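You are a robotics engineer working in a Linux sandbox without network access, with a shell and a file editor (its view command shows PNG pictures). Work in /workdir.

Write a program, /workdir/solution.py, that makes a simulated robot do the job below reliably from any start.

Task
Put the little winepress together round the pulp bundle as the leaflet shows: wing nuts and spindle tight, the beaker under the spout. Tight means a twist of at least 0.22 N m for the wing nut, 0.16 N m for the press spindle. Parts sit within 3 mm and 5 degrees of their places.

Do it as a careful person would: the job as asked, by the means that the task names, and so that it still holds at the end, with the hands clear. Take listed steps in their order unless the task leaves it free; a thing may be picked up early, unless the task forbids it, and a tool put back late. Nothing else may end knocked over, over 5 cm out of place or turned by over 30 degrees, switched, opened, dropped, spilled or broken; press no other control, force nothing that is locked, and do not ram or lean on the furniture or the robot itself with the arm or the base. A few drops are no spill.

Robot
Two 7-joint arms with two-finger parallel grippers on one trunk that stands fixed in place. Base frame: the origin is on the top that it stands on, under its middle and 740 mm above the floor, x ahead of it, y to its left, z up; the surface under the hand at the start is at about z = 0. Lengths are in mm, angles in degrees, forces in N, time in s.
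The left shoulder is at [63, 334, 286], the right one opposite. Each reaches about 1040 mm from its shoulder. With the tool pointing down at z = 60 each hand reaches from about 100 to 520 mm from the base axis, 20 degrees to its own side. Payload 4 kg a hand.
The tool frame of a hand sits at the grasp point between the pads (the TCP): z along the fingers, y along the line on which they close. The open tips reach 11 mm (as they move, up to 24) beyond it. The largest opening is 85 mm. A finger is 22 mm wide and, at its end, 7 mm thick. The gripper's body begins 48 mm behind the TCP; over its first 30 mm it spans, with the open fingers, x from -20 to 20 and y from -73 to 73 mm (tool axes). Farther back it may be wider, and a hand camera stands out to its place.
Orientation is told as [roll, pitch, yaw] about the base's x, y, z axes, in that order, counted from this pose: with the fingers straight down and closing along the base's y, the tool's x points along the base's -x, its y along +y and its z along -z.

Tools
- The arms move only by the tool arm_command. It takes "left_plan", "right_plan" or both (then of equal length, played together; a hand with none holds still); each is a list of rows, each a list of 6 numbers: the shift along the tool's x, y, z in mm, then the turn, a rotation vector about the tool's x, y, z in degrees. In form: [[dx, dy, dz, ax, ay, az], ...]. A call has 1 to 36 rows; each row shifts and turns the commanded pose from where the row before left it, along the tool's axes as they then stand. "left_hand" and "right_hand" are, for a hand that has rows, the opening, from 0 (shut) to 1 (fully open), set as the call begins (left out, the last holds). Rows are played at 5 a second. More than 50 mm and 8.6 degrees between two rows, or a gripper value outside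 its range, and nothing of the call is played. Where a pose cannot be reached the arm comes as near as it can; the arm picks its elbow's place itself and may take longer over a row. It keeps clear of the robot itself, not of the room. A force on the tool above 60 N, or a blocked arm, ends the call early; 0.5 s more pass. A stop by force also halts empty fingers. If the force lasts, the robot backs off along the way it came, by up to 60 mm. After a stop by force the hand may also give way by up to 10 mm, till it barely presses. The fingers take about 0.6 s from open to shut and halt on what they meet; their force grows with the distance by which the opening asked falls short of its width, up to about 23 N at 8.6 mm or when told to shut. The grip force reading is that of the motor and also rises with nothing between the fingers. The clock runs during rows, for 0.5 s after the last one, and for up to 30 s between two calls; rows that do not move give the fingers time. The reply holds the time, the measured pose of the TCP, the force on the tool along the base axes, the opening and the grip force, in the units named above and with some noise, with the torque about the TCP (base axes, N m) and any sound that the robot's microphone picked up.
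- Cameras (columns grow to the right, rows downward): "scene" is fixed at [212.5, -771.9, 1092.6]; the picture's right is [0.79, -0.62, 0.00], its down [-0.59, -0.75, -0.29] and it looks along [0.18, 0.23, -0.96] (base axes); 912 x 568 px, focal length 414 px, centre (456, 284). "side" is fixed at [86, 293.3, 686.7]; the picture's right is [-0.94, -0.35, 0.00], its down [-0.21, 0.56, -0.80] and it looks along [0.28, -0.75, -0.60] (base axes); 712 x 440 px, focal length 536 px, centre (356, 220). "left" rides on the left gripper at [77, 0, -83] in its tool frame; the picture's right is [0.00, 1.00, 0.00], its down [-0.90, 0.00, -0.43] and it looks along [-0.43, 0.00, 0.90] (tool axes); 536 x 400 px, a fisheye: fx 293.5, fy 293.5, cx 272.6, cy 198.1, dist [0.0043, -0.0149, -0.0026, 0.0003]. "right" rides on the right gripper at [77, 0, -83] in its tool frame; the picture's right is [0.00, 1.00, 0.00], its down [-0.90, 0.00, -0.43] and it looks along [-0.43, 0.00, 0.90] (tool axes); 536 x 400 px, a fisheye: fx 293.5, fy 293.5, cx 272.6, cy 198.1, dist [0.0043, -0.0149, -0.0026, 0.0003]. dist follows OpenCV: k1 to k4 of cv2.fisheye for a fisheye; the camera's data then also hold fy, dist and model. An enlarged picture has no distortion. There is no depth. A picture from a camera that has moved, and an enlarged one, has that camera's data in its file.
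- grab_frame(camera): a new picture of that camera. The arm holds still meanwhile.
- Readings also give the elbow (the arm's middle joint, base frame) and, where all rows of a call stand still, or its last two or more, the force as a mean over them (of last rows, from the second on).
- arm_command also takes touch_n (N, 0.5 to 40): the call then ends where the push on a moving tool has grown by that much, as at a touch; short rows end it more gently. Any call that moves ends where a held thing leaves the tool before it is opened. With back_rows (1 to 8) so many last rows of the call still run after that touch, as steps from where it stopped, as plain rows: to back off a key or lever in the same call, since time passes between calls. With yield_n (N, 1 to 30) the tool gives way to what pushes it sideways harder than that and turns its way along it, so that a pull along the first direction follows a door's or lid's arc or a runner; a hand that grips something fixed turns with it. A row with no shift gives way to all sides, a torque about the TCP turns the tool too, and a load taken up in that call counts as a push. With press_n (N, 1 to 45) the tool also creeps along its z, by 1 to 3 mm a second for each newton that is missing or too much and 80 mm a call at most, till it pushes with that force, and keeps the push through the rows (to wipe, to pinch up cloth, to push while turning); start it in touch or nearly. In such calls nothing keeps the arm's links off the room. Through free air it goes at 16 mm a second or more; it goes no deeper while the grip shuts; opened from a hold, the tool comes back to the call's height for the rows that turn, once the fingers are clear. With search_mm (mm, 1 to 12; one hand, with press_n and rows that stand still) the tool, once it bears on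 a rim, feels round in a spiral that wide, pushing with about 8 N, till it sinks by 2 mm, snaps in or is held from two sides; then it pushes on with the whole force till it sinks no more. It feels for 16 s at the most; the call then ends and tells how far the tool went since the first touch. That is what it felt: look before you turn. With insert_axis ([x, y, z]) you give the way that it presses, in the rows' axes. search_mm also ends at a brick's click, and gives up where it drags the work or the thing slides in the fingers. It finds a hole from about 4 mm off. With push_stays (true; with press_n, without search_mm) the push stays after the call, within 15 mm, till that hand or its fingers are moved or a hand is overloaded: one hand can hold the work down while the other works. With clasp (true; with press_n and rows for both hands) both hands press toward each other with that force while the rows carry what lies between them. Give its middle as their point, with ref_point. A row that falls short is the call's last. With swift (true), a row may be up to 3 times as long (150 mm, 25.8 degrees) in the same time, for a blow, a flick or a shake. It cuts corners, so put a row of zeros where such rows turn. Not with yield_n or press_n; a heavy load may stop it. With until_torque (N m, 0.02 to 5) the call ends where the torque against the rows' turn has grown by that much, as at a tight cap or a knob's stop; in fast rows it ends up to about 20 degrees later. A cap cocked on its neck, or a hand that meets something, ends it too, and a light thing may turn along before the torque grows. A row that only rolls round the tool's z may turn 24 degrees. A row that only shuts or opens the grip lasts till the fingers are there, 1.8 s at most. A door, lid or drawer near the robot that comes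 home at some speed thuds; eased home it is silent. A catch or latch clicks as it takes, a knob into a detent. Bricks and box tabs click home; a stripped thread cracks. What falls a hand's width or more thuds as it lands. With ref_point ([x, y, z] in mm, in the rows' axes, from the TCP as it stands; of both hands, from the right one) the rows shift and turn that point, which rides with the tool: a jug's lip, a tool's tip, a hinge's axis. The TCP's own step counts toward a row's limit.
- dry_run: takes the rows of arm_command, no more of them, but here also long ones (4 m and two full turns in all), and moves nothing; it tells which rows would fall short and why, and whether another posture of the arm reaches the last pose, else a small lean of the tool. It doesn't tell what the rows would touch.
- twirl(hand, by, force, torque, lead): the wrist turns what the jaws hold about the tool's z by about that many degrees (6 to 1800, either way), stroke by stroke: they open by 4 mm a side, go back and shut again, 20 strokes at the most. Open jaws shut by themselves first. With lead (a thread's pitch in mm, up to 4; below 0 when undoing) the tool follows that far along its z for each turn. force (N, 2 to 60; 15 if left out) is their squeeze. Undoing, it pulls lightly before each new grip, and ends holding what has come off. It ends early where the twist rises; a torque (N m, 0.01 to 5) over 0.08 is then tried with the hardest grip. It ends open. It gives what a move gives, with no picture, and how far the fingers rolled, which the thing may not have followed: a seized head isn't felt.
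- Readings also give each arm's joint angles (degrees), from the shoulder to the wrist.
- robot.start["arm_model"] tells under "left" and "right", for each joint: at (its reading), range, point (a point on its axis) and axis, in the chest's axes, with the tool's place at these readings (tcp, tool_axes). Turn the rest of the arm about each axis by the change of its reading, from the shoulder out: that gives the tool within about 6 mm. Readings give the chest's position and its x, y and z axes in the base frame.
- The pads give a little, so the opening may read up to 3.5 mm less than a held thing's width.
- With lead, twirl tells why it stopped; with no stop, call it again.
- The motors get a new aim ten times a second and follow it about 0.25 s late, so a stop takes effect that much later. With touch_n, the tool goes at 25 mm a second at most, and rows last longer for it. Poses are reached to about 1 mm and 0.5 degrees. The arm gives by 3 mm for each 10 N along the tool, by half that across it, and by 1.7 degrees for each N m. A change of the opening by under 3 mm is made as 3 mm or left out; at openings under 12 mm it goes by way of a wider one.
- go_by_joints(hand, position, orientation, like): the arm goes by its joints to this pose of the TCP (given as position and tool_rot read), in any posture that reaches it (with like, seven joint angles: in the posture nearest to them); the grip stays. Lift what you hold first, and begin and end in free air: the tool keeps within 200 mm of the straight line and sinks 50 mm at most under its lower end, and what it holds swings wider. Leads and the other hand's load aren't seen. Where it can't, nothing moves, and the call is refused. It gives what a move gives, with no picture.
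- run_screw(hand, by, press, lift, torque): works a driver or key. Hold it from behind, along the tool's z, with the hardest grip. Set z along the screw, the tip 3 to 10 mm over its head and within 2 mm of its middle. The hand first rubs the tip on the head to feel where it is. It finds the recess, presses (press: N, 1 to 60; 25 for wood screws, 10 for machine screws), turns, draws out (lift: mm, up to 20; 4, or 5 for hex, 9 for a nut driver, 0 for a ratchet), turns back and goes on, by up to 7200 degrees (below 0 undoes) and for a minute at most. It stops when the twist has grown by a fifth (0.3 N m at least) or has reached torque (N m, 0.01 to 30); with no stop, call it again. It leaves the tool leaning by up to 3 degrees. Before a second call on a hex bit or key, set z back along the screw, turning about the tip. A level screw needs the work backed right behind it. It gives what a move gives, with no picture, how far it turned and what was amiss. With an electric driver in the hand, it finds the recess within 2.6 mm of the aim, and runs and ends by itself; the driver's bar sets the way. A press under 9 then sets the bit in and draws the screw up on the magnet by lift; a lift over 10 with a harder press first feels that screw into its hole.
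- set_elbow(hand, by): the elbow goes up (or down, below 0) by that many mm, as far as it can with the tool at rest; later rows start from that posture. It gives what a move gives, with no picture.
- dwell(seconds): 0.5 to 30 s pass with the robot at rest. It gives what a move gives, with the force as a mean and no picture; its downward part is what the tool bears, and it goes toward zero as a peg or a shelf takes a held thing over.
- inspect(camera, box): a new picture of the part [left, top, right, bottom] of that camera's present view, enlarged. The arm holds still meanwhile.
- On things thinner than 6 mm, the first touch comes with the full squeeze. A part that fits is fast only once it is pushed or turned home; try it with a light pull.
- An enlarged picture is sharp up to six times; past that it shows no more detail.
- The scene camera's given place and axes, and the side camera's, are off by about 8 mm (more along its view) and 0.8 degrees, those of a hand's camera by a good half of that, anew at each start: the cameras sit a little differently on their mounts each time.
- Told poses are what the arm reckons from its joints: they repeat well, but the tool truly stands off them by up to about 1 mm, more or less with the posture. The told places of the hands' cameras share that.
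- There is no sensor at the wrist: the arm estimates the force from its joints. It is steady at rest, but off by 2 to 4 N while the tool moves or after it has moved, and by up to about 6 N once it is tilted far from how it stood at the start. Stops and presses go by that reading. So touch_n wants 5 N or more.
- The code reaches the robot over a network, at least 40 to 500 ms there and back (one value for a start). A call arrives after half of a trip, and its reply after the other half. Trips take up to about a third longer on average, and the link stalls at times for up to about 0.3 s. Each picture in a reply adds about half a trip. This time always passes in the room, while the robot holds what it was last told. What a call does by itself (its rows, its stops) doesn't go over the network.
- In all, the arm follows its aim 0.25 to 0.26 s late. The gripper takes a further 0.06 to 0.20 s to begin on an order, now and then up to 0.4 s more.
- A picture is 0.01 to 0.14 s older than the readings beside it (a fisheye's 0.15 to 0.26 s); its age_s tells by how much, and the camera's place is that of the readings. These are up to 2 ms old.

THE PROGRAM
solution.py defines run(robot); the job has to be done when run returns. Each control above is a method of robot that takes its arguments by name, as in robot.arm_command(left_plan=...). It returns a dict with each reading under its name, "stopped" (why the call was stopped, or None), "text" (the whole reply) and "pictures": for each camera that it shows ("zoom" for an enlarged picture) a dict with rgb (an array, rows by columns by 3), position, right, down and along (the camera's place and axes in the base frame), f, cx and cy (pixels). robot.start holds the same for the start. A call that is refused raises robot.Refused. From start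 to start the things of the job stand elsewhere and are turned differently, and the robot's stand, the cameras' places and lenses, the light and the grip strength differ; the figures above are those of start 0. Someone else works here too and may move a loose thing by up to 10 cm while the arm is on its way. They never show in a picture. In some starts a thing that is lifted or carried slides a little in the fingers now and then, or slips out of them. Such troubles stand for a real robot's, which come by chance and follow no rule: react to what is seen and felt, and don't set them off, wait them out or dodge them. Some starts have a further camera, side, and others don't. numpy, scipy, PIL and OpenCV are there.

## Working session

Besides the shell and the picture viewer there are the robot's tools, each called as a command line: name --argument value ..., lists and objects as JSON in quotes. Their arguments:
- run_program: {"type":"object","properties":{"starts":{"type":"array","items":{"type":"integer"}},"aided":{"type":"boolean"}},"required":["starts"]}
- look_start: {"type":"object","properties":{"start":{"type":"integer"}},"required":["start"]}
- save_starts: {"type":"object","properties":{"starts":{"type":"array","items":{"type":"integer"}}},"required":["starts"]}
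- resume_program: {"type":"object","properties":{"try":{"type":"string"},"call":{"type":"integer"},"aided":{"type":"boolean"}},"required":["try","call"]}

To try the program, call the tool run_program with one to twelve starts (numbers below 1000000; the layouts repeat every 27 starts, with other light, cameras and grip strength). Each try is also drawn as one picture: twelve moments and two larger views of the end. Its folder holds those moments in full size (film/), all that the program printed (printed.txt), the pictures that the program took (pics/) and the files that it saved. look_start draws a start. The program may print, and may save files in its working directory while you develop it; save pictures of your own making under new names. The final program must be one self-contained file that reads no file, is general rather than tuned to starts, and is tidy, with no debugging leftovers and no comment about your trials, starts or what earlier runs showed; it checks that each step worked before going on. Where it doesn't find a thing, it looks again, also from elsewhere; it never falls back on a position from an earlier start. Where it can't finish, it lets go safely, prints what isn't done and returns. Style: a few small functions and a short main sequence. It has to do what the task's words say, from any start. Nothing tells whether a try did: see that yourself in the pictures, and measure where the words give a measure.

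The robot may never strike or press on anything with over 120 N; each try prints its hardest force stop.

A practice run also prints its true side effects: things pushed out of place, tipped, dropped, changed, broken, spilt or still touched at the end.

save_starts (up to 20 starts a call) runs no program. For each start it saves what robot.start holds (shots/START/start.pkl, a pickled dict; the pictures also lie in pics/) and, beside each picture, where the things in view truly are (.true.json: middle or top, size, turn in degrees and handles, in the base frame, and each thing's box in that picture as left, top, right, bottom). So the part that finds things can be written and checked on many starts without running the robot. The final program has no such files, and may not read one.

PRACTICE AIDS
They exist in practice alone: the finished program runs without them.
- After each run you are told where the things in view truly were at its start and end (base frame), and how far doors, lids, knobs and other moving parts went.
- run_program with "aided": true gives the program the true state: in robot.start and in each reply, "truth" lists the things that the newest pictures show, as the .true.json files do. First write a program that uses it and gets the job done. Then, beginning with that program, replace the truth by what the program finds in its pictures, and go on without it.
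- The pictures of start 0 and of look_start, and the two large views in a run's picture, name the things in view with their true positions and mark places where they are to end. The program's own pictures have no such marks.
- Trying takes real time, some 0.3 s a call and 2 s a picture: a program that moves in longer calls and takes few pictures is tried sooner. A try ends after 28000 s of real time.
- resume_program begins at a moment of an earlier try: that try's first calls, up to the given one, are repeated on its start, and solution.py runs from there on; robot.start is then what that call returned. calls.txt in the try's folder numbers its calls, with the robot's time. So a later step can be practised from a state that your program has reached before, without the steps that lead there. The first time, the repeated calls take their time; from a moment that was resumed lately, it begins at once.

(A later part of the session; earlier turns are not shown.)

View /workdir/my/m.png

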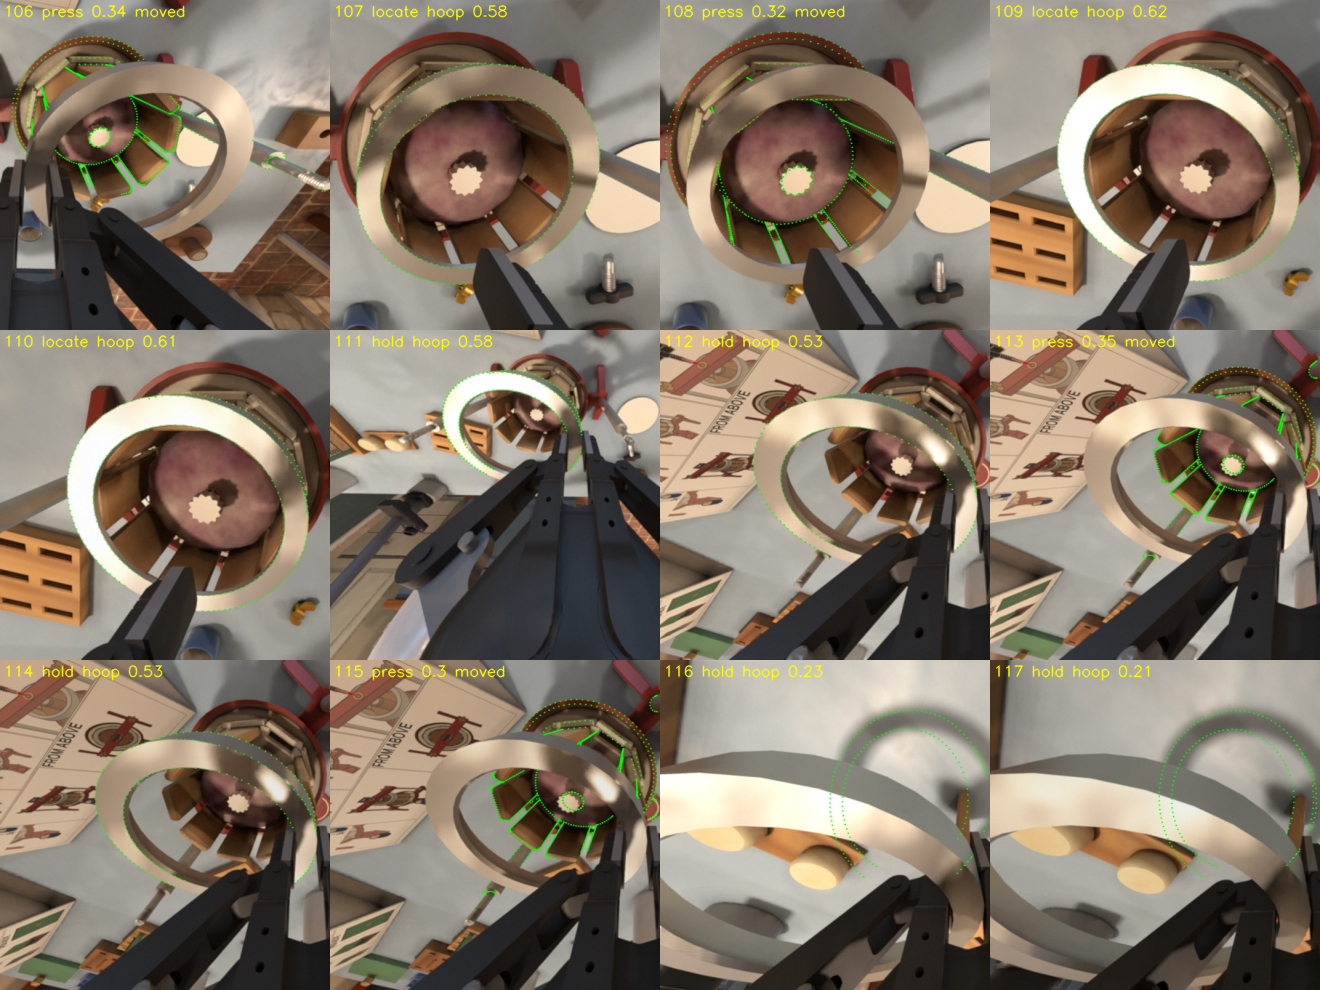

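```bash
cd /workdir; wc -l src/*.py; cat src/60_work.py
```

```text
   71 src/10_geometry.py
  171 src/20_shapes.py
  190 src/30_vision.py
  160 src/35_parts.py
  207 src/40_motion.py
  231 src/50_bench.py
  116 src/55_grips.py
  240 src/60_work.py
   16 src/dev.py
 1402 total


# ---------------------------------------------------------------- picking and placing

def approach(bench, part, job):
    """Hover over a part until two looks agree on its place. Returns the grip for it."""
    hand, kind, grip, looks = bench.hand, part.kind, None, 0
    for _ in range(8):
        if not looks:
            grip = plan(bench, part, job)
            if grip is None:
                bench.search(part)
                raise Failed(f'the {kind.name} lies where it cannot be gripped')
            part.tried.append(grip.T)
            bench.travel(bench.aside(part.X) @ raised(grip.T, HOVER), 85)
        before, seen = part.centre, bench.sight(part, 2 if looks else 4)
        shift = norm(part.centre[:2] - before[:2])
        looks = looks + 1 if seen and shift < 10 else 0
        if looks:
            poses = [T for T, width in grips(kind, kind.pinches + kind.weak, part.X) if width == grip.width]
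            grip = grip._replace(T=min(poses, key=lambda T: norm(gap(grip.T, T)), default=grip.T))
            hand.move(hand.toward(bench.aside(part.X) @ raised(grip.T, HOVER)), wait=2)
        if looks > 1 and shift < 2.5:
            return grip
    raise Failed(f'the {kind.name} does not show clearly')


def pick(bench, part, grip):
    """From its hover, take hold of a part, lift it, and see that it has come along as it should."""
    hand, aside = bench.hand, bench.aside(part.X)
    hand.grip(grip.width + CLEARANCE)
    hand.play(through(way_out(inv(aside) @ raised(hand.aim, -HOVER), aside, 15, HOVER)[::-1], 10), touch_n=10)
    if hand.at[2, 3] > grip.T[2, 3] + 5 or abs(hand.grip(0) - grip.width) > 4:
        bench.let_go(part, grip.width + CLEARANCE)
        raise Failed(f'the fingers missed the {part.kind.name}')
    bench.held, bench.hold, bench.pinched = part, inv(hand.at) @ part.X, hand.width
    if part.X[2, 3] < 20:
        part.homes.append(part.X)
    slowly = through(way_out(hand.aim, aside, 4, 20), 5)
    hand.play([*slowly, *line(slowly[-1], raised(slowly[-1], max(30, np.ptp(part.skin[:, 2]) - 8)), 20)])
    bench.check_grip()
    if not bench.check_hold(bench.look(placed(hand.at @ bench.hold, part.kind.shape.skin))):
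        raise Failed(f'the {part.kind.name} is not held as it should be')


def lower(hand, end, job, aside):
    """Bring the hand down to end, feeling for the way in if need be. Returns whether it has got there."""
    T = hand.toward(end)
    corners = way_out(T, aside, 4, job.rise)[:0:-1]
    hand.move(corners[0], wait=1)
    hand.play(through([*corners, raised(T, -5 - job.drop)], 10), touch_n=8)
    log('put', 'short by', gap(end, hand.at), round(hand.at[2, 3] - end[2, 3], 1))  #dev
    if hand.at[2, 3] > end[2, 3] + job.depth and not aside[:2, 3].any():
        hand.feel()
        log('put', 'short by', gap(end, hand.at), round(hand.at[2, 3] - end[2, 3], 1))  #dev
    if hand.at[2, 3] < end[2, 3] + job.depth and norm((hand.at - end)[:2, 3]) < 8:
        return True
    hand.play(through([hand.aim, aside @ raised(T, hand.aim[2, 3] - T[2, 3] + 2), corners[0]], 15))
    return False


def put(bench, job, seat):
    """Lower the held part onto a seat of a job and let go."""
    def goal():
        return job.frame(bench) @ seat

    hand, part, skin, aside = bench.hand, bench.held, bench.held.kind.shape.skin, bench.aside(goal())
    bench.travel(aside @ raised(goal(), job.drop + job.rise) @ inv(bench.hold))
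    for _ in range(2):
        bench.check_grip()
        view = bench.look(np.vstack([placed(hand.at @ bench.hold, skin), placed(goal(), skin)]))
        if not (bench.check_hold(view) or job.on_table):
            raise Failed(f'the {part.kind.name} has slid in the fingers')
        if not (job.on_table or bench.check_stand(bench.base, view) or bench.check_stand(bench.base, bench.look())):
            bench.search(bench.base)
            raise Failed('the press does not show where it stood')
        if lower(hand, raised(goal(), job.drop) @ inv(bench.hold), job, aside):
            bench.let_go(part, bench.pinched + CLEARANCE)
            part.X = goal()
            return
    raise Failed(f'the {part.kind.name} does not go into its place')


def set_aside(bench):
    """Put the held part down, back where it came from if that can be done."""
    hand, part = bench.hand, bench.held
    room = Room(bench.things(part))
    for stop in (Job(part.homes[-1:], 35, 10, on_table=True), *stops(bench, part, room)):
        with suppress(Failed):
            if bench.held:
                bench.check_grip()
                cost, seat = easiest_seat(bench, stop, bench.hold, bench.pinched, room)
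                if cost < np.inf:
                    put(bench, stop, seat)
    if bench.held:
        hand.move(raised(hand.aim, 20 - hand.aim[2, 3]), 20, touch_n=6)
        bench.let_go(part, bench.pinched + CLEARANCE)


def sits(bench, part, seat, within, reach=2):
    """Whether a part is seen upright on its seat on the press, no more than within to the side."""
    bench.hand.grip(85)
    view = bench.look(np.vstack([part.skin, placed(bench.base.X, circle(70, 70))]))
    if not bench.locate(part, view, reach, 1.5):
        return False
    bench.check_stand(bench.base, view, part)
    shift = part.centre - part.kind.centre(bench.base.X @ seat)
    log('offset', part.kind.name, shift, round(tilt(part.X), 1))  #dev
    return norm(shift[:2]) < within and abs(shift[2]) < 4 and tilt(part.X) < 5


def install(bench, part, job):
    """Bring a part to one of the seats of a job and see that it sits there."""
    trouble, within = Failed(f'the {part.kind.name} cannot be brought upright'), job.within
    for _ in range(10):
        try:
            grip = approach(bench, part, job)
            pick(bench, part, grip)
            put(bench, grip.job, grip.seat)
            if grip.job is job:
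                if sits(bench, part, grip.seat, within):
                    part.done, part.seat = True, grip.seat
                    return
                within = min(3, within + 0.5)
                raise Failed(f'the {part.kind.name} sits badly')
            part.tried.clear()
        except Failed as error:
            log('TROUBLE', error)  #dev
            trouble = error
            if bench.held:
                set_aside(bench)
    raise trouble


def fit_all(bench, name, seats, every, **way):
    """Put each part of a kind on a seat of its own, turned by any multiple of every."""
    for part in sorted(bench.all(name), key=lambda part: norm(part.X[:2, 3] - SHOULDER[:2])):
        taken = [inv(bench.base.X) @ other.X for other in bench.all(name) if other.done]
        free = [seat for seat in seats if all(norm((seat - X)[:2, 3]) > 15 for X in taken)]
        install(bench, part, Job(np.concatenate([spun(seat, every) for seat in free]), **way))
        state(bench, name + str(len(taken)))  #dev


# ---------------------------------------------------------------- tightening

TIGHT = 0.4  # N m; more than is asked, since the twist is read only roughly


def straddle(bench, part, tips, hub, wide):
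    """Bring the open fingers down beside the hub of a nut or the spindle, their tips at that height."""
    def over_hub():
        return spun(pose(*part.X[:2, 3], tips + finger_reach(hub), bearing(part.X[:3, 0])), 180) @ DOWN

    hand = bench.hand
    bench.travel(raised(min(over_hub(), key=lambda T: abs(joints(T)[6] - 15)), HOVER), 85)
    if not bench.locate(part, bench.look(part.skin), 3, 1):
        raise Failed(f'the {part.kind.name} does not show on the press')
    T = min(over_hub(), key=lambda T: norm(gap(hand.aim, T)))
    hand.move(hand.toward(raised(T, HOVER)), wait=2, width=wide)
    if hand.move(raised(hand.aim, -HOVER), 10, touch_n=10) and hand.at[2, 3] > T[2, 3] + 3:
        bench.let_go(part, wide)
        raise Failed(f'the fingers do not get round the {part.kind.name}')


def screw_down(hand, hub, wide, pitch, travel):
    """Turn what is between the fingers, half a turn at a time. Returns whether it has come tight."""
    idle, height = [hand.twist], hand.aim[2, 3]
    for stroke in range(22):
        if abs(hand.grip(0) - hub) > 5:
            return False
        turn, nearly = joints(hand.aim)[6] + 90, (stroke + 2.5) * pitch / 2 > travel
        stopped = hand.roll(turn, 7 if nearly else 12, pitch * turn / 360, until_torque=0.35)
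        log('stroke', stroke, round(turn), hand.twist, bool(stopped))  #dev
        for _ in range(14 if stopped else 0):
            hand.roll(3.5, 2)
            log('prove', round(hand.twist - np.median(idle), 2), hand.width)  #dev
            if hand.twist - np.median(idle) > TIGHT:
                return True
        back = 180 if joints(hand.aim)[6] < -30 else 0
        hand.roll(-back, 18, hand.aim[2, 3] - height, wait=3, width=wide)
        idle.append(hand.twist)
    return False


def tighten(bench, name, tips, hub, pitch, travel):
    """Screw each part of a kind down by travel, until it is tight, and see that it has gone down."""
    for part in bench.all(name):
        wide, seat = 2 * part.kind.shape.skin[:, 0].max() + 14, inv(bench.base.X) @ part.X
        seat = pose(*seat[:2, 3], part.seat[2, 3] - travel)
        for _ in range(3):
            straddle(bench, part, tips, hub, wide)
            tight = screw_down(bench.hand, hub, wide, pitch, travel)
            part.X = pose(*(bench.base.X @ seat)[:3, 3], bearing(bench.hand.at[:3, 0]) + 25 * tight)
            bench.let_go(part, wide)
            if sits(bench, part, seat, 4, reach=4) and tight:
                break
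        else:
            raise Failed(f'the {name} does not come tight')
        state(bench, 'tight' + name + str(bench.all(name).index(part)))  #dev


# ---------------------------------------------------------------- the job

def withdraw(bench):
    """Put down what the hand still holds, and take the hand clear."""
    if bench.held:
        set_aside(bench)
    with suppress(Failed):
        bench.travel(min(lookouts(False), key=lambda T: norm(gap(bench.hand.aim, T))), 85)


STEPS = (
    ('finding the parts', Bench.survey),
    ('bundle', partial(fit_all, name='bundle', seats=[pose(z=78.5)], every=15, rise=50, depth=10, within=1.5)),
    ('staves', partial(fit_all, name='stave', seats=SLOTS, every=180, rise=105, depth=12)),
    ('hoop', partial(fit_all, name='hoop', seats=[pose(z=136)], every=15, rise=38, depth=4, within=2, drop=6.5)),
    ('follower', partial(fit_all, name='follower', seats=[pose(z=114)], every=15, rise=60, depth=12, within=2)),
    ('crossbeam', partial(fit_all, name='beam', seats=[pose(z=172)], every=180, rise=45, depth=12)),
    ('wing nuts', partial(fit_all, name='nut', seats=STUDS, every=15, rise=25, depth=2.5)),
    ('tightening the wing nuts', partial(tighten, name='nut', tips=193, hub=18.5, pitch=1.25, travel=7.5)),
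    ('spindle', partial(fit_all, name='spindle', seats=[pose(z=169)], every=15, rise=45, depth=10)),
    ('tightening the spindle', partial(tighten, name='spindle', tips=203, hub=21, pitch=1.75, travel=10.5)),
    ('beaker', partial(fit_all, name='beaker', seats=[UNDER_SPOUT], every=15, rise=70, depth=6, within=2.5)),
)


def run(robot):
    _LOG[0] = None; _KEEP.clear()  #dev
    bench = Bench(robot)
    for number, (_, action) in enumerate(STEPS):
        try:
            action(bench)
            if number == 0: state(bench, 'survey')  #dev
        except (Failed, robot.Refused) as error:
            log('GAVE UP', error)  #dev
            print(f'Stopped: {error}. Not done:', ', '.join(name for name, _ in STEPS[number:]))
            break
    else:
        print('The winepress is together.')
    withdraw(bench)
```

```bash
cd /workdir; cat src/35_parts.py src/50_bench.py
```

```text
# ---------------------------------------------------------------- the parts, and finding them

class Kind:
    """A kind of part.

    In a close view its edges match at least as well as match. tint is its hue, saturation and
    brightness against the table, each with its scatter, and spots are points that show it. It looks
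    the same after a turn by period (0: by any). rests are the ways in which it can lie, and falls
    further ones after a mishap, give or take slack in mm and degrees; lying it may roll by so much.
    Each pinch is a frame between the pads with its y along their closing, the width there, how far
    the fingertips go below it, and how far they may lean. The weak pinches only serve to set it
    down in another way.
    """

    def __init__(self, name, shape, match, tint, spots, period=0, pinches=(), weak=(), rests=(np.eye(4),),
                 falls=(), slack=0.4, roll=0):
        self.name, self.shape, self.match, self.tint, self.spots = name, shape, match, np.array(tint), np.array(spots)
        self.period, self.pinches, self.weak = period, list(pinches), list(weak)
        self.rests, self.falls, self.slack, self.roll = list(rests), list(falls), slack, roll
        self.middle = (shape.skin.min(0) + shape.skin.max(0)) / 2
        self.radius = norm(shape.skin - self.middle, axis=1).max()

    def centre(self, X):
        return placed(X, self.middle[None])[0]

    def likeness(self, colours):
        """How much colours (logarithms, against the table) look like this kind: 0 to 1."""
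        red, green, blue = np.moveaxis(colours, -1, 0)
        hue = np.degrees(np.arctan2(blue - green, red - green))
        offsets = np.stack([(hue - self.tint[0, 0] + 180) % 360 - 180,
                            np.hypot(red - green, blue - green) - self.tint[1, 0],
                            (red + green + blue) / 3 - self.tint[2, 0]], -1)
        return np.exp(-0.5 * ((offsets / self.tint[:, 1]) ** 2).sum(-1)).astype(np.float32)

    def stances(self, fallen=False):
        """The poses in which such a part can rest with its middle over the origin."""
        for rest in self.rests + self.falls * fallen:
            rest = pose(*-self.centre(rest)[:2]) @ rest
            period = self.period if tilt(rest) < 45 else 360
            for yaw in np.linspace(0, period, int(np.radians(period) * self.radius / 6) + 1, endpoint=False):
                yield pose(yaw=yaw) @ rest

    def fit(self, X, views, others, reach, slack=None):
        """The pose of such a part that lies within about reach of X, and how well it matches."""
        slack, lies = slack or self.slack, tilt(X) > 45
        turn = np.degrees(reach / self.radius) if self.period or lies else 0
        spread = reach, reach, slack, slack, slack + self.roll * lies, turn
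        return fit(self.shape, X, views, spread, others, pose(*self.centre(X), bearing(X[:3, 0])))


def all_round(frame, *pinch, by=15, over=180):
    return [(pose(yaw=yaw) @ frame, *pinch) for yaw in range(0, over, by)]


ANY = (0, 1000)
OAK = (-51, 9), (0.44, 0.16), ANY
KINDS = {kind.name: kind for kind in (
    Kind('base', PRESS, 0.2, ((-12, 10), (0.5, 0.2), ANY), circle(89, 70, corners=12), 360),
    Kind('leaflet', LEAFLET, 0.2, ((-47, 20), (0.14, 0.1), (0.05, 0.4)), box((10,), range(-200, 201, 25), (17,)), 360),
    Kind('rack', RACK, 0.2, OAK, box((-70, -26, 26, 70), (-60, -24, 24, 60), (20,)), 180),
    Kind('block', BLOCK, 0.2, OAK, box((-20, 20), (-20, 20), (30,)), 90),
    Kind('beam', BEAM, 0.38, ((-9, 10), (0.78, 0.25), ANY), box((-135, -90, -40, 40, 90, 135), (-10, 10), (18,)), 180,
         [(pose(z=10), 34, 7, 30)]),
    Kind('hoop', HOOP, 0.35, (ANY, (0.07, 0.15), (0.15, 0.5)), circle(63, 19, corners=12), 0,
         all_round(pose(0, 63, 14), 15, 4, 20, over=360)),
    Kind('follower', FOLLOWER, 0.33, ((-37, 10), (0.41, 0.15), (-0.67, 0.35)), circle(40, 13, corners=12), 0,
         all_round(pose(z=34), 40, 8, 40)),
    Kind('bundle', BUNDLE, 0.18, ((-5, 18), (0.27, 0.12), ANY), circle(32, 32, corners=12), 0,
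         all_round(pose(z=47), 20.5, 8, 40), rests=[pose(z=4)], slack=2),
    Kind('stave', STAVE, 0.3, OAK, box((-12, 0, 12), (0,), (10, 47, 84)), 180,
         [(pose(z=84), 9, 10, 45), (pose(z=84, yaw=90), 34, 3.5, 50)],
         [(pose(z=z, yaw=90), 34, 3.5, 50) for z in (47, 10)], rests=[pose(z=4.5, roll=90)], slack=1),
    Kind('beaker', BEAKER, 0.26, ((60, 55), (0.08, 0.1), (-0.42, 0.25)), circle(22, 34, corners=12), 0,
         all_round(pose(z=30), 48, 6, 45) + all_round(pose(0, 22.7, 32), 5, 6, 45, over=360),
         falls=[pose(z=22.2, roll=86)]),
    Kind('spindle', SPINDLE, 0.22, (ANY, (0.11, 0.12), (-0.95, 0.25)), box((-22, -11, 0, 11, 22), (0,), (60,)), 180,
         [(pose(z=60.5, yaw=90), 56, 8, 50)],
         [(pose(z=37, yaw=90), 13, 7, 45)] + [(pose(x, 0, 60.5, roll=90), 16, 7, 15) for x in (-21, 21)],
         rests=[pose(z=11, roll=90)], falls=[pose(z=68.5, roll=180)], slack=1.5, roll=3),
    Kind('nut', NUT, 0.25, ((-67, 10), (0.65, 0.25), ANY), [(-17, 0, 14), (0, 0, 6), (17, 0, 14)], 180,
         [(pose(z=6.5), 18.8, 4, 10)], [(pose(z=15.5, yaw=90), 46, 9.3, 45), (pose(z=8, roll=90), 16, 6, 15)],
         rests=[pose(z=9.5, roll=90), pose()], slack=1, roll=8),
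)}
POCKETS = [pose(x, y, 5) for x in (-52, 0, 52) for y in (-48, 0, 48)]
IN_BLOCK = [pose(z=5, yaw=yaw) for yaw in range(0, 180, 15)]
HOLDERS = {'stave': ('rack', POCKETS), 'spindle': ('block', IN_BLOCK)}


class Part:
    def __init__(self, kind, X):
        self.kind, self.X = kind, X
        self.seat, self.done = None, False
        self.homes, self.tried = [], []  # where on the table it was taken from; the grips that were tried on it

    @property
    def centre(self):
        return self.kind.centre(self.X)

    @property
    def skin(self):
        return placed(self.X, self.kind.shape.skin)


class Chart:
    """The table as seen from straight above, put together from several views."""

    cell = 3
    grid = np.stack(np.meshgrid(np.arange(-90, 750, cell), np.arange(-1030, 362, cell), [0.0]), -1)[:, :, 0]

    def __init__(self, views, things):
        self.views, self.things = views, things
        self.layer = lru_cache(None)(self.draw_layer)
        self.table = np.zeros(3)
        self.table = np.median(self.draw_layer(0)[60:-60, 20:-80, 2:].reshape(-1, 3), axis=0)
        bare = blurred((np.ptp(self.layer(0)[..., 2:], axis=2) < 0.18).astype(np.float32), 4) > 0.8
        patches = cv2.findContours(bare.astype(np.uint8), cv2.RETR_EXTERNAL, cv2.CHAIN_APPROX_SIMPLE)[0]
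        self.top = cv2.fillConvexPoly(np.zeros(bare.shape), cv2.convexHull(max(patches, key=cv2.contourArea)), 1)

    def draw_layer(self, z):
        """The edge field and the colours in the plane at height z."""
        total, weight = 0, 0
        coarse = self.grid[2::4, 2::4] + (0, 0, z)
        for view in self.views:
            image = sample(blurred(view.image, 0.6), view.pixels(pose(z=z), self.grid)) - self.table.astype(np.float32)
            seen = view.shows(coarse.reshape(-1, 3), self.things).reshape(coarse.shape[:2])
            seen = seen * (400 / norm(coarse - view.camera[:3, 3], axis=2)) ** 4
            seen = cv2.resize(cv2.erode(seen, np.ones((2, 2))), image.shape[1::-1])[..., None]
            total, weight = total + np.dstack([edge_field(image), image]) * seen, weight + seen
        return (total / (weight + 1e-3)).astype(np.float32)

    def likeness(self, kind, X):
        """How well the colours at a pose suit a kind of part."""
        colours = [sample(self.layer(6 * round(p[2] / 6)), (p[None, :2] - self.grid[0, 0, :2]) / self.cell)[0, 2:]
                   for p in placed(X, kind.spots)]
        return kind.likeness(np.array(colours)).mean()

    def matches(self, kind, room, fallen):
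        """The free places at which the chart looks most like a part of that kind."""
        def at(maps, point):
            x, y = np.round(point[:2] / self.cell).astype(int)
            return np.roll(maps(6 * round(point[2] / 6)), (-y, -x), (0, 1))

        tints = lru_cache(None)(lambda z: kind.likeness(self.layer(z)[..., 2:]))
        edges = lru_cache(None)(lambda z: blurred(self.layer(z)[..., :2], 0.7))
        stances, scores = list(kind.stances(fallen)), []
        for X in stances:
            points, ways = kind.shape.outline(placed(inv(X), np.array([[0, 0, 600]]))[0])
            points, ways = placed(X, points), ways @ X[:3, :3].T
            use = np.flatnonzero((abs(ways[:, 2]) < 0.5) & (points[:, 2] < 105))
            use = use[::len(use) // 40 + 1]
            outline = sum(at(edges, p) @ d for p, d in zip(points[use], -doubled(ways[use, :2]).astype(np.float32)))
            scores.append(outline / len(use) * sum(at(tints, p) for p in placed(X, kind.spots)) / len(kind.spots))
        best, which, found = np.max(scores, 0) * self.top * (room.height(self.grid) < 10), np.argmax(scores, 0), []
        for _ in range(8 if fallen else 4):
            cell = np.unravel_index(best.argmax(), best.shape)
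            found.append(pose(*self.grid[cell]) @ stances[which[cell]])
            cv2.circle(best, (int(cell[1]), int(cell[0])), 6, 0, -1)
        return found


# ---------------------------------------------------------------- looking and travelling

def lookouts(again):
    """High poses from which the hand camera sees the whole table; other ones for a second look."""
    stand = pose(400, 0, 350, 270, 15) if again else pose(380, 0, 400, 90, 15)
    return [pose(*SHOULDER[:2], yaw=swing) @ stand @ DOWN for swing in range(-88 if again else -75, 76, 27)]


class Bench:
    """The hand, and what is known of the things on the table."""

    def __init__(self, robot):
        self.robot, self.hand = robot, Hand(robot)
        self.lens = robot.start['pictures']['right']
        View.mount, View.error = inv(self.hand.at) @ camera_pose(self.lens), np.eye(4)
        self.parts, self.first_views = [], []
        self.held = self.hold = self.pinched = None  # the part in the fingers, its pose there and their opening

    @property
    def base(self):
        return self.parts[0]

    def all(self, name):
        return [part for part in self.parts if part.kind.name == name]

    def things(self, *but):
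        return [(TRUNK, np.eye(4))] + [(part.kind.shape, part.X) for part in self.parts if part not in but]

    def near(self, X, reach, *but):
        """The things that may hide something at X."""
        return [(shape, Y) for shape, Y in self.things(*but)[1:]
                if norm(placed(Y, shape.skin)[:, :2] - X[:2, 3], axis=1).min() < reach]

    def racked(self, part):
        return part.kind.name == 'stave' and part is not self.held and part.X[2, 3] < 10 and tilt(part.X) < 10

    def riders(self, stand):
        """A thing and the parts that move with it."""
        return [part for part in self.parts if part is stand or stand is self.base and part.done
                or stand.kind.name == 'rack' and self.racked(part)]

    def look(self, points=None):
        """A new picture: enlarged round the points, if they take up a small part of it."""
        size = np.array(self.lens['rgb'].shape[1::-1])
        uv = to_pixels(self.lens, placed(inv(self.hand.at @ View.mount), points)) if points is not None else [0 * size, size]
        low, high = np.clip([np.min(uv, 0) - 20, np.max(uv, 0) + 20], 0, size)
        half = max(50, *(high - low) / 2)
        if half > 180:
            reply = self.robot.grab_frame(camera='right')
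        else:
            middle = np.clip((low + high) / 2, half, size - half)
            reply = self.robot.inspect(camera='right', box=[int(n) for n in (*middle - half, *middle + half)])
        load = [(self.held.kind.shape, self.hold)] if self.held and points is None else []
        return View(next(iter(reply['pictures'].values())), self.hand.width, load)

    def travel(self, goal, width=None):
        """Take the hand and what it holds to goal, clear of all things."""
        hand, room = self.hand, Room(self.things(self.held))
        points = np.vstack([gripper(round(w)).skin for w in (hand.width, width or hand.width)]
                           + ([placed(self.hold, self.held.kind.shape.skin)] if self.held else []))
        for attempt in range(2):
            cost, path = min(((room.cost(path, points), path) for path in routes(hand.aim, goal)), key=lambda way: way[0])
            log('  travel', show(goal @ DOWN), 'cost', cost, len(path), 'top', path[:, 2, 3].max().round())  #dev
            if cost < np.inf and hand.can_follow(path):
                stopped = hand.play([*path[1:], goal], width)
                if stopped:
                    raise Failed(stopped)
                if norm(gap(hand.at, goal)) < 4:
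                    return
            if not attempt:
                self.unfold(goal)
        raise Failed('the arm has no way there')

    def aside(self, X):
        """The shift that takes a part at X out from under the spout; none if it is not there."""
        under = norm((self.base.X @ UNDER_SPOUT - X)[:3, 3]) < 30
        return pose(*-28 * under * self.base.X[:3, 1])

    def check_grip(self):
        """Make sure that the held part is still between the fingers."""
        if self.hand.width < self.pinched * 0.4:
            part, self.held = self.held, None
            part.X = self.hand.at @ self.hold
            self.search(part)
            raise Failed(f'the {part.kind.name} has slipped out')

    def let_go(self, part, width):
        """Open the fingers to that width and draw them back from a part."""
        if self.held:
            part.X, self.held = self.hand.at @ self.hold, None
        self.hand.grip(width)
        self.hand.play(through(way_out(self.hand.aim, self.aside(part.X), 15, HOVER), 20))

    def unfold(self, goal):
        """Rise, and take an easy posture high above goal."""
        self.hand.move(raised(self.hand.aim, max(0, 380 - self.hand.aim[2, 3])))
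        self.hand.go_by_joints(from_polar(overhead(to_polar(goal), 400, 0)))

    def park_left(self):
        """Take the left arm out of the way."""
        x, y, z = self.robot.start['left_position']
        corners = [T @ DOWN for T in (pose(x, y, z), pose(460, y, 420), pose(380, 330, 450, 30), pose(150, 680, 450, 100))]
        path = np.concatenate([corners[:1], through(corners, 45)])
        self.robot.arm_command(left_plan=gap(path[:-1], path[1:]).tolist())

    def overview(self, again=False):
        """Wide pictures of the whole table."""
        views = []
        for T in lookouts(again)[::1 if bearing(self.hand.aim[:3, 3] - SHOULDER) < 0 else -1]:
            self.travel(T, None if self.held else 85)
            views.append(self.look())
        return views

    def find(self, name, chart, last=None):
        """The pose at which a chart best shows a further part of that kind, or None; it was last seen at last."""
        kind, found = KINDS[name], [(0.06, None)]
        guesses = chart.matches(kind, Room(self.things()), last is not None)
        holder, places = HOLDERS.get(name, ('', ()))
        for X in guesses + [stand.X @ place for stand in self.all(holder) for place in places]:
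            others, points = self.near(X, 150), placed(X, kind.shape.skin[::5])
            views = clearest(chart.views, points, others)
            if name == 'base':
                X, quality = fit(PRESS, X, views[:1], (6, 6, 5, 0.7, 0.7, 3))
            else:
                X, quality = kind.fit(X, views, others, 3)
            score, away = quality * chart.likeness(kind, X), 0 if last is None else norm((X - last)[:2, 3])
            if away > 30 and match(kind.shape, X, clearest(self.first_views, points, others), ()) > 0.6 * quality:
                score /= 3  # that has lain there all along
            if all(norm(part.centre - kind.centre(X)) > 18 for part in self.all(name)):
                found.append((score / (1 + (away / 400) ** 2), X))
                log('  candidate', name, show(X), round(quality, 2), round(found[-1][0], 2))  #dev
        return max(found, key=lambda candidate: candidate[0])[1]

    def discover(self, names, views, last=None):
        """Find a further part of each of those kinds; what the views do not show is looked for from elsewhere."""
        chart = Chart(views, self.things())
        for name in names:
            X = self.find(name, chart, last)
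            if X is None:
                X = self.find(name, Chart(self.overview(again=True), self.things()), last)
            if X is None:
                raise Failed(f'the {name} is not to be seen')
            log('found', name, show(X))  #dev
            yield X

    def survey(self):
        """Find the press, the parts and what is in the way, and calibrate the camera."""
        self.park_left()
        self.hand.go_by_joints(lookouts(False)[1])
        views = self.first_views = self.overview()
        for names in (('base', 'leaflet'),
                      ('rack', 'block', 'beam', 'hoop', 'follower', 'bundle', 'beaker', 'spindle', 'nut', 'nut')):
            for name, X in zip(names, self.discover(names, views)):
                self.parts.append(Part(KINDS[name], X))
            if 'base' in names:
                self.calibrate(self.base)
        self.parts += [Part(KINDS['stave'], self.all('rack')[0].X @ pocket) for pocket in POCKETS]

    def search(self, part):
        """Find a part that is not where it was thought to be; returns how far from there it is."""
        log('SEARCH', part.kind.name)  #dev
        views, known, riders = self.overview(), self.parts, self.riders(part)
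        self.parts = [other for other in known if other not in riders and other is not self.held]
        try:
            X = next(self.discover([part.kind.name], views, part.X))
        finally:
            self.parts = known
        last, X = part.X, min(spun(X, part.kind.period or 360), key=lambda X: norm(gap(part.X, X)))
        for rider in riders:
            rider.X = X @ inv(last) @ rider.X
        return norm(gap(last, X))

    def sight(self, part, reach):
        """Put the pose of a part right by a close look, or else search for it; returns whether it was there."""
        view, rack = self.look(part.skin), self.all('rack')[0]
        if self.racked(part):
            self.check_stand(rack, view)
        if self.locate(part, view, reach):
            return True
        if not self.racked(part) or self.search(rack) < 8:
            self.search(part)
        return False

    def locate(self, part, view, reach, slack=None):
        """Put the pose of a part right by a close view; returns whether it is there."""
        kind, others = part.kind, self.near(part.X, 150, part)
        doubts = [(1.5, slack)] if self.racked(part) else [(reach, slack), (9, 2), (4, 10)]
        X, quality = narrowest((kind.fit(part.X, [view], others, *doubt) for doubt in doubts), 1.3 * kind.match)
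        log('locate', part.kind.name, round(quality, 2), show(X), 'moved', gap(part.X, X)); keep(view, part.kind.shape, X, self.near(part.X, 150, part))  #dev
        if quality > kind.match:
            part.X = X
        return quality > kind.match

    def check_hold(self, view):
        """Put right how the held part sits in the fingers; returns whether it shows there."""
        kind, pivot = self.held.kind, view.tool @ pose(z=15)
        fits = (fit(kind.shape, view.tool @ self.hold, [view], (slide, 0.7, slide, skew, swing, skew), (), pivot)
                for slide, swing, skew in ((1.3, 1, 0.8), (3, 4, 1), (6, 8, 1), (5, 18, 9)))
        X, quality = narrowest(fits, 1.5 * kind.match)
        log('hold', kind.name, round(quality, 2), 'moved', gap(pivot, X @ inv(view.tool @ self.hold) @ pivot)); keep(view, kind.shape, X, ())  #dev
        if quality > kind.match:
            self.hold = inv(view.tool) @ X
        return quality > kind.match

    def check_stand(self, stand, view, *loose):
        """Put right where the press or the rack stands, with all that it holds; returns whether it is there."""
        riders = [part for part in self.riders(stand) if part not in loose]
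        group = Group([(part.kind.shape, inv(stand.X) @ part.X) for part in riders])
        others = [(part.kind.shape, part.X) for part in loose]
        others += [(self.held.kind.shape, view.tool @ self.hold)] if self.held else []
        fits = (fit(group, stand.X, [view], (far, far, 0, 0, 0, turn), others) for far, turn in ((1.5, 0.3), (6, 2)))
        X, quality = narrowest(fits, 1.6 * stand.kind.match)
        log('press' if stand is self.base else 'rack', round(quality, 2), 'moved', gap(stand.X, X)); keep(view, group, X, others)  #dev
        shift = X @ inv(stand.X)
        for part in riders if quality > stand.kind.match else ():
            part.X = shift @ part.X
        return quality > stand.kind.match

    def calibrate(self, base):
        """Look at the press from several sides, to learn its place and how the camera sits."""
        views, swing = [], bearing(base.X[:3, 3] - SHOULDER)
        for yaw, height in ((35, 330), (95, 190), (155, 330), (215, 190), (275, 330)):
            T = pose(*base.X[:2, 3], height, swing + yaw) @ pose(-30, 0, 0, 0, 10) @ DOWN
            if strain(T) < 1.5:
                self.travel(T)
                views.append(self.look(placed(base.X, np.vstack([circle(95, 70), circle(30, 4, 0, -116)]))))
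        fingers = finger_faces(self.hand.grip(20))
        close_up = self.look(placed(self.hand.at, fingers.marks[:, :3]))
        base.X, base.done = calibrate(views, base.X, close_up, fingers), True
```

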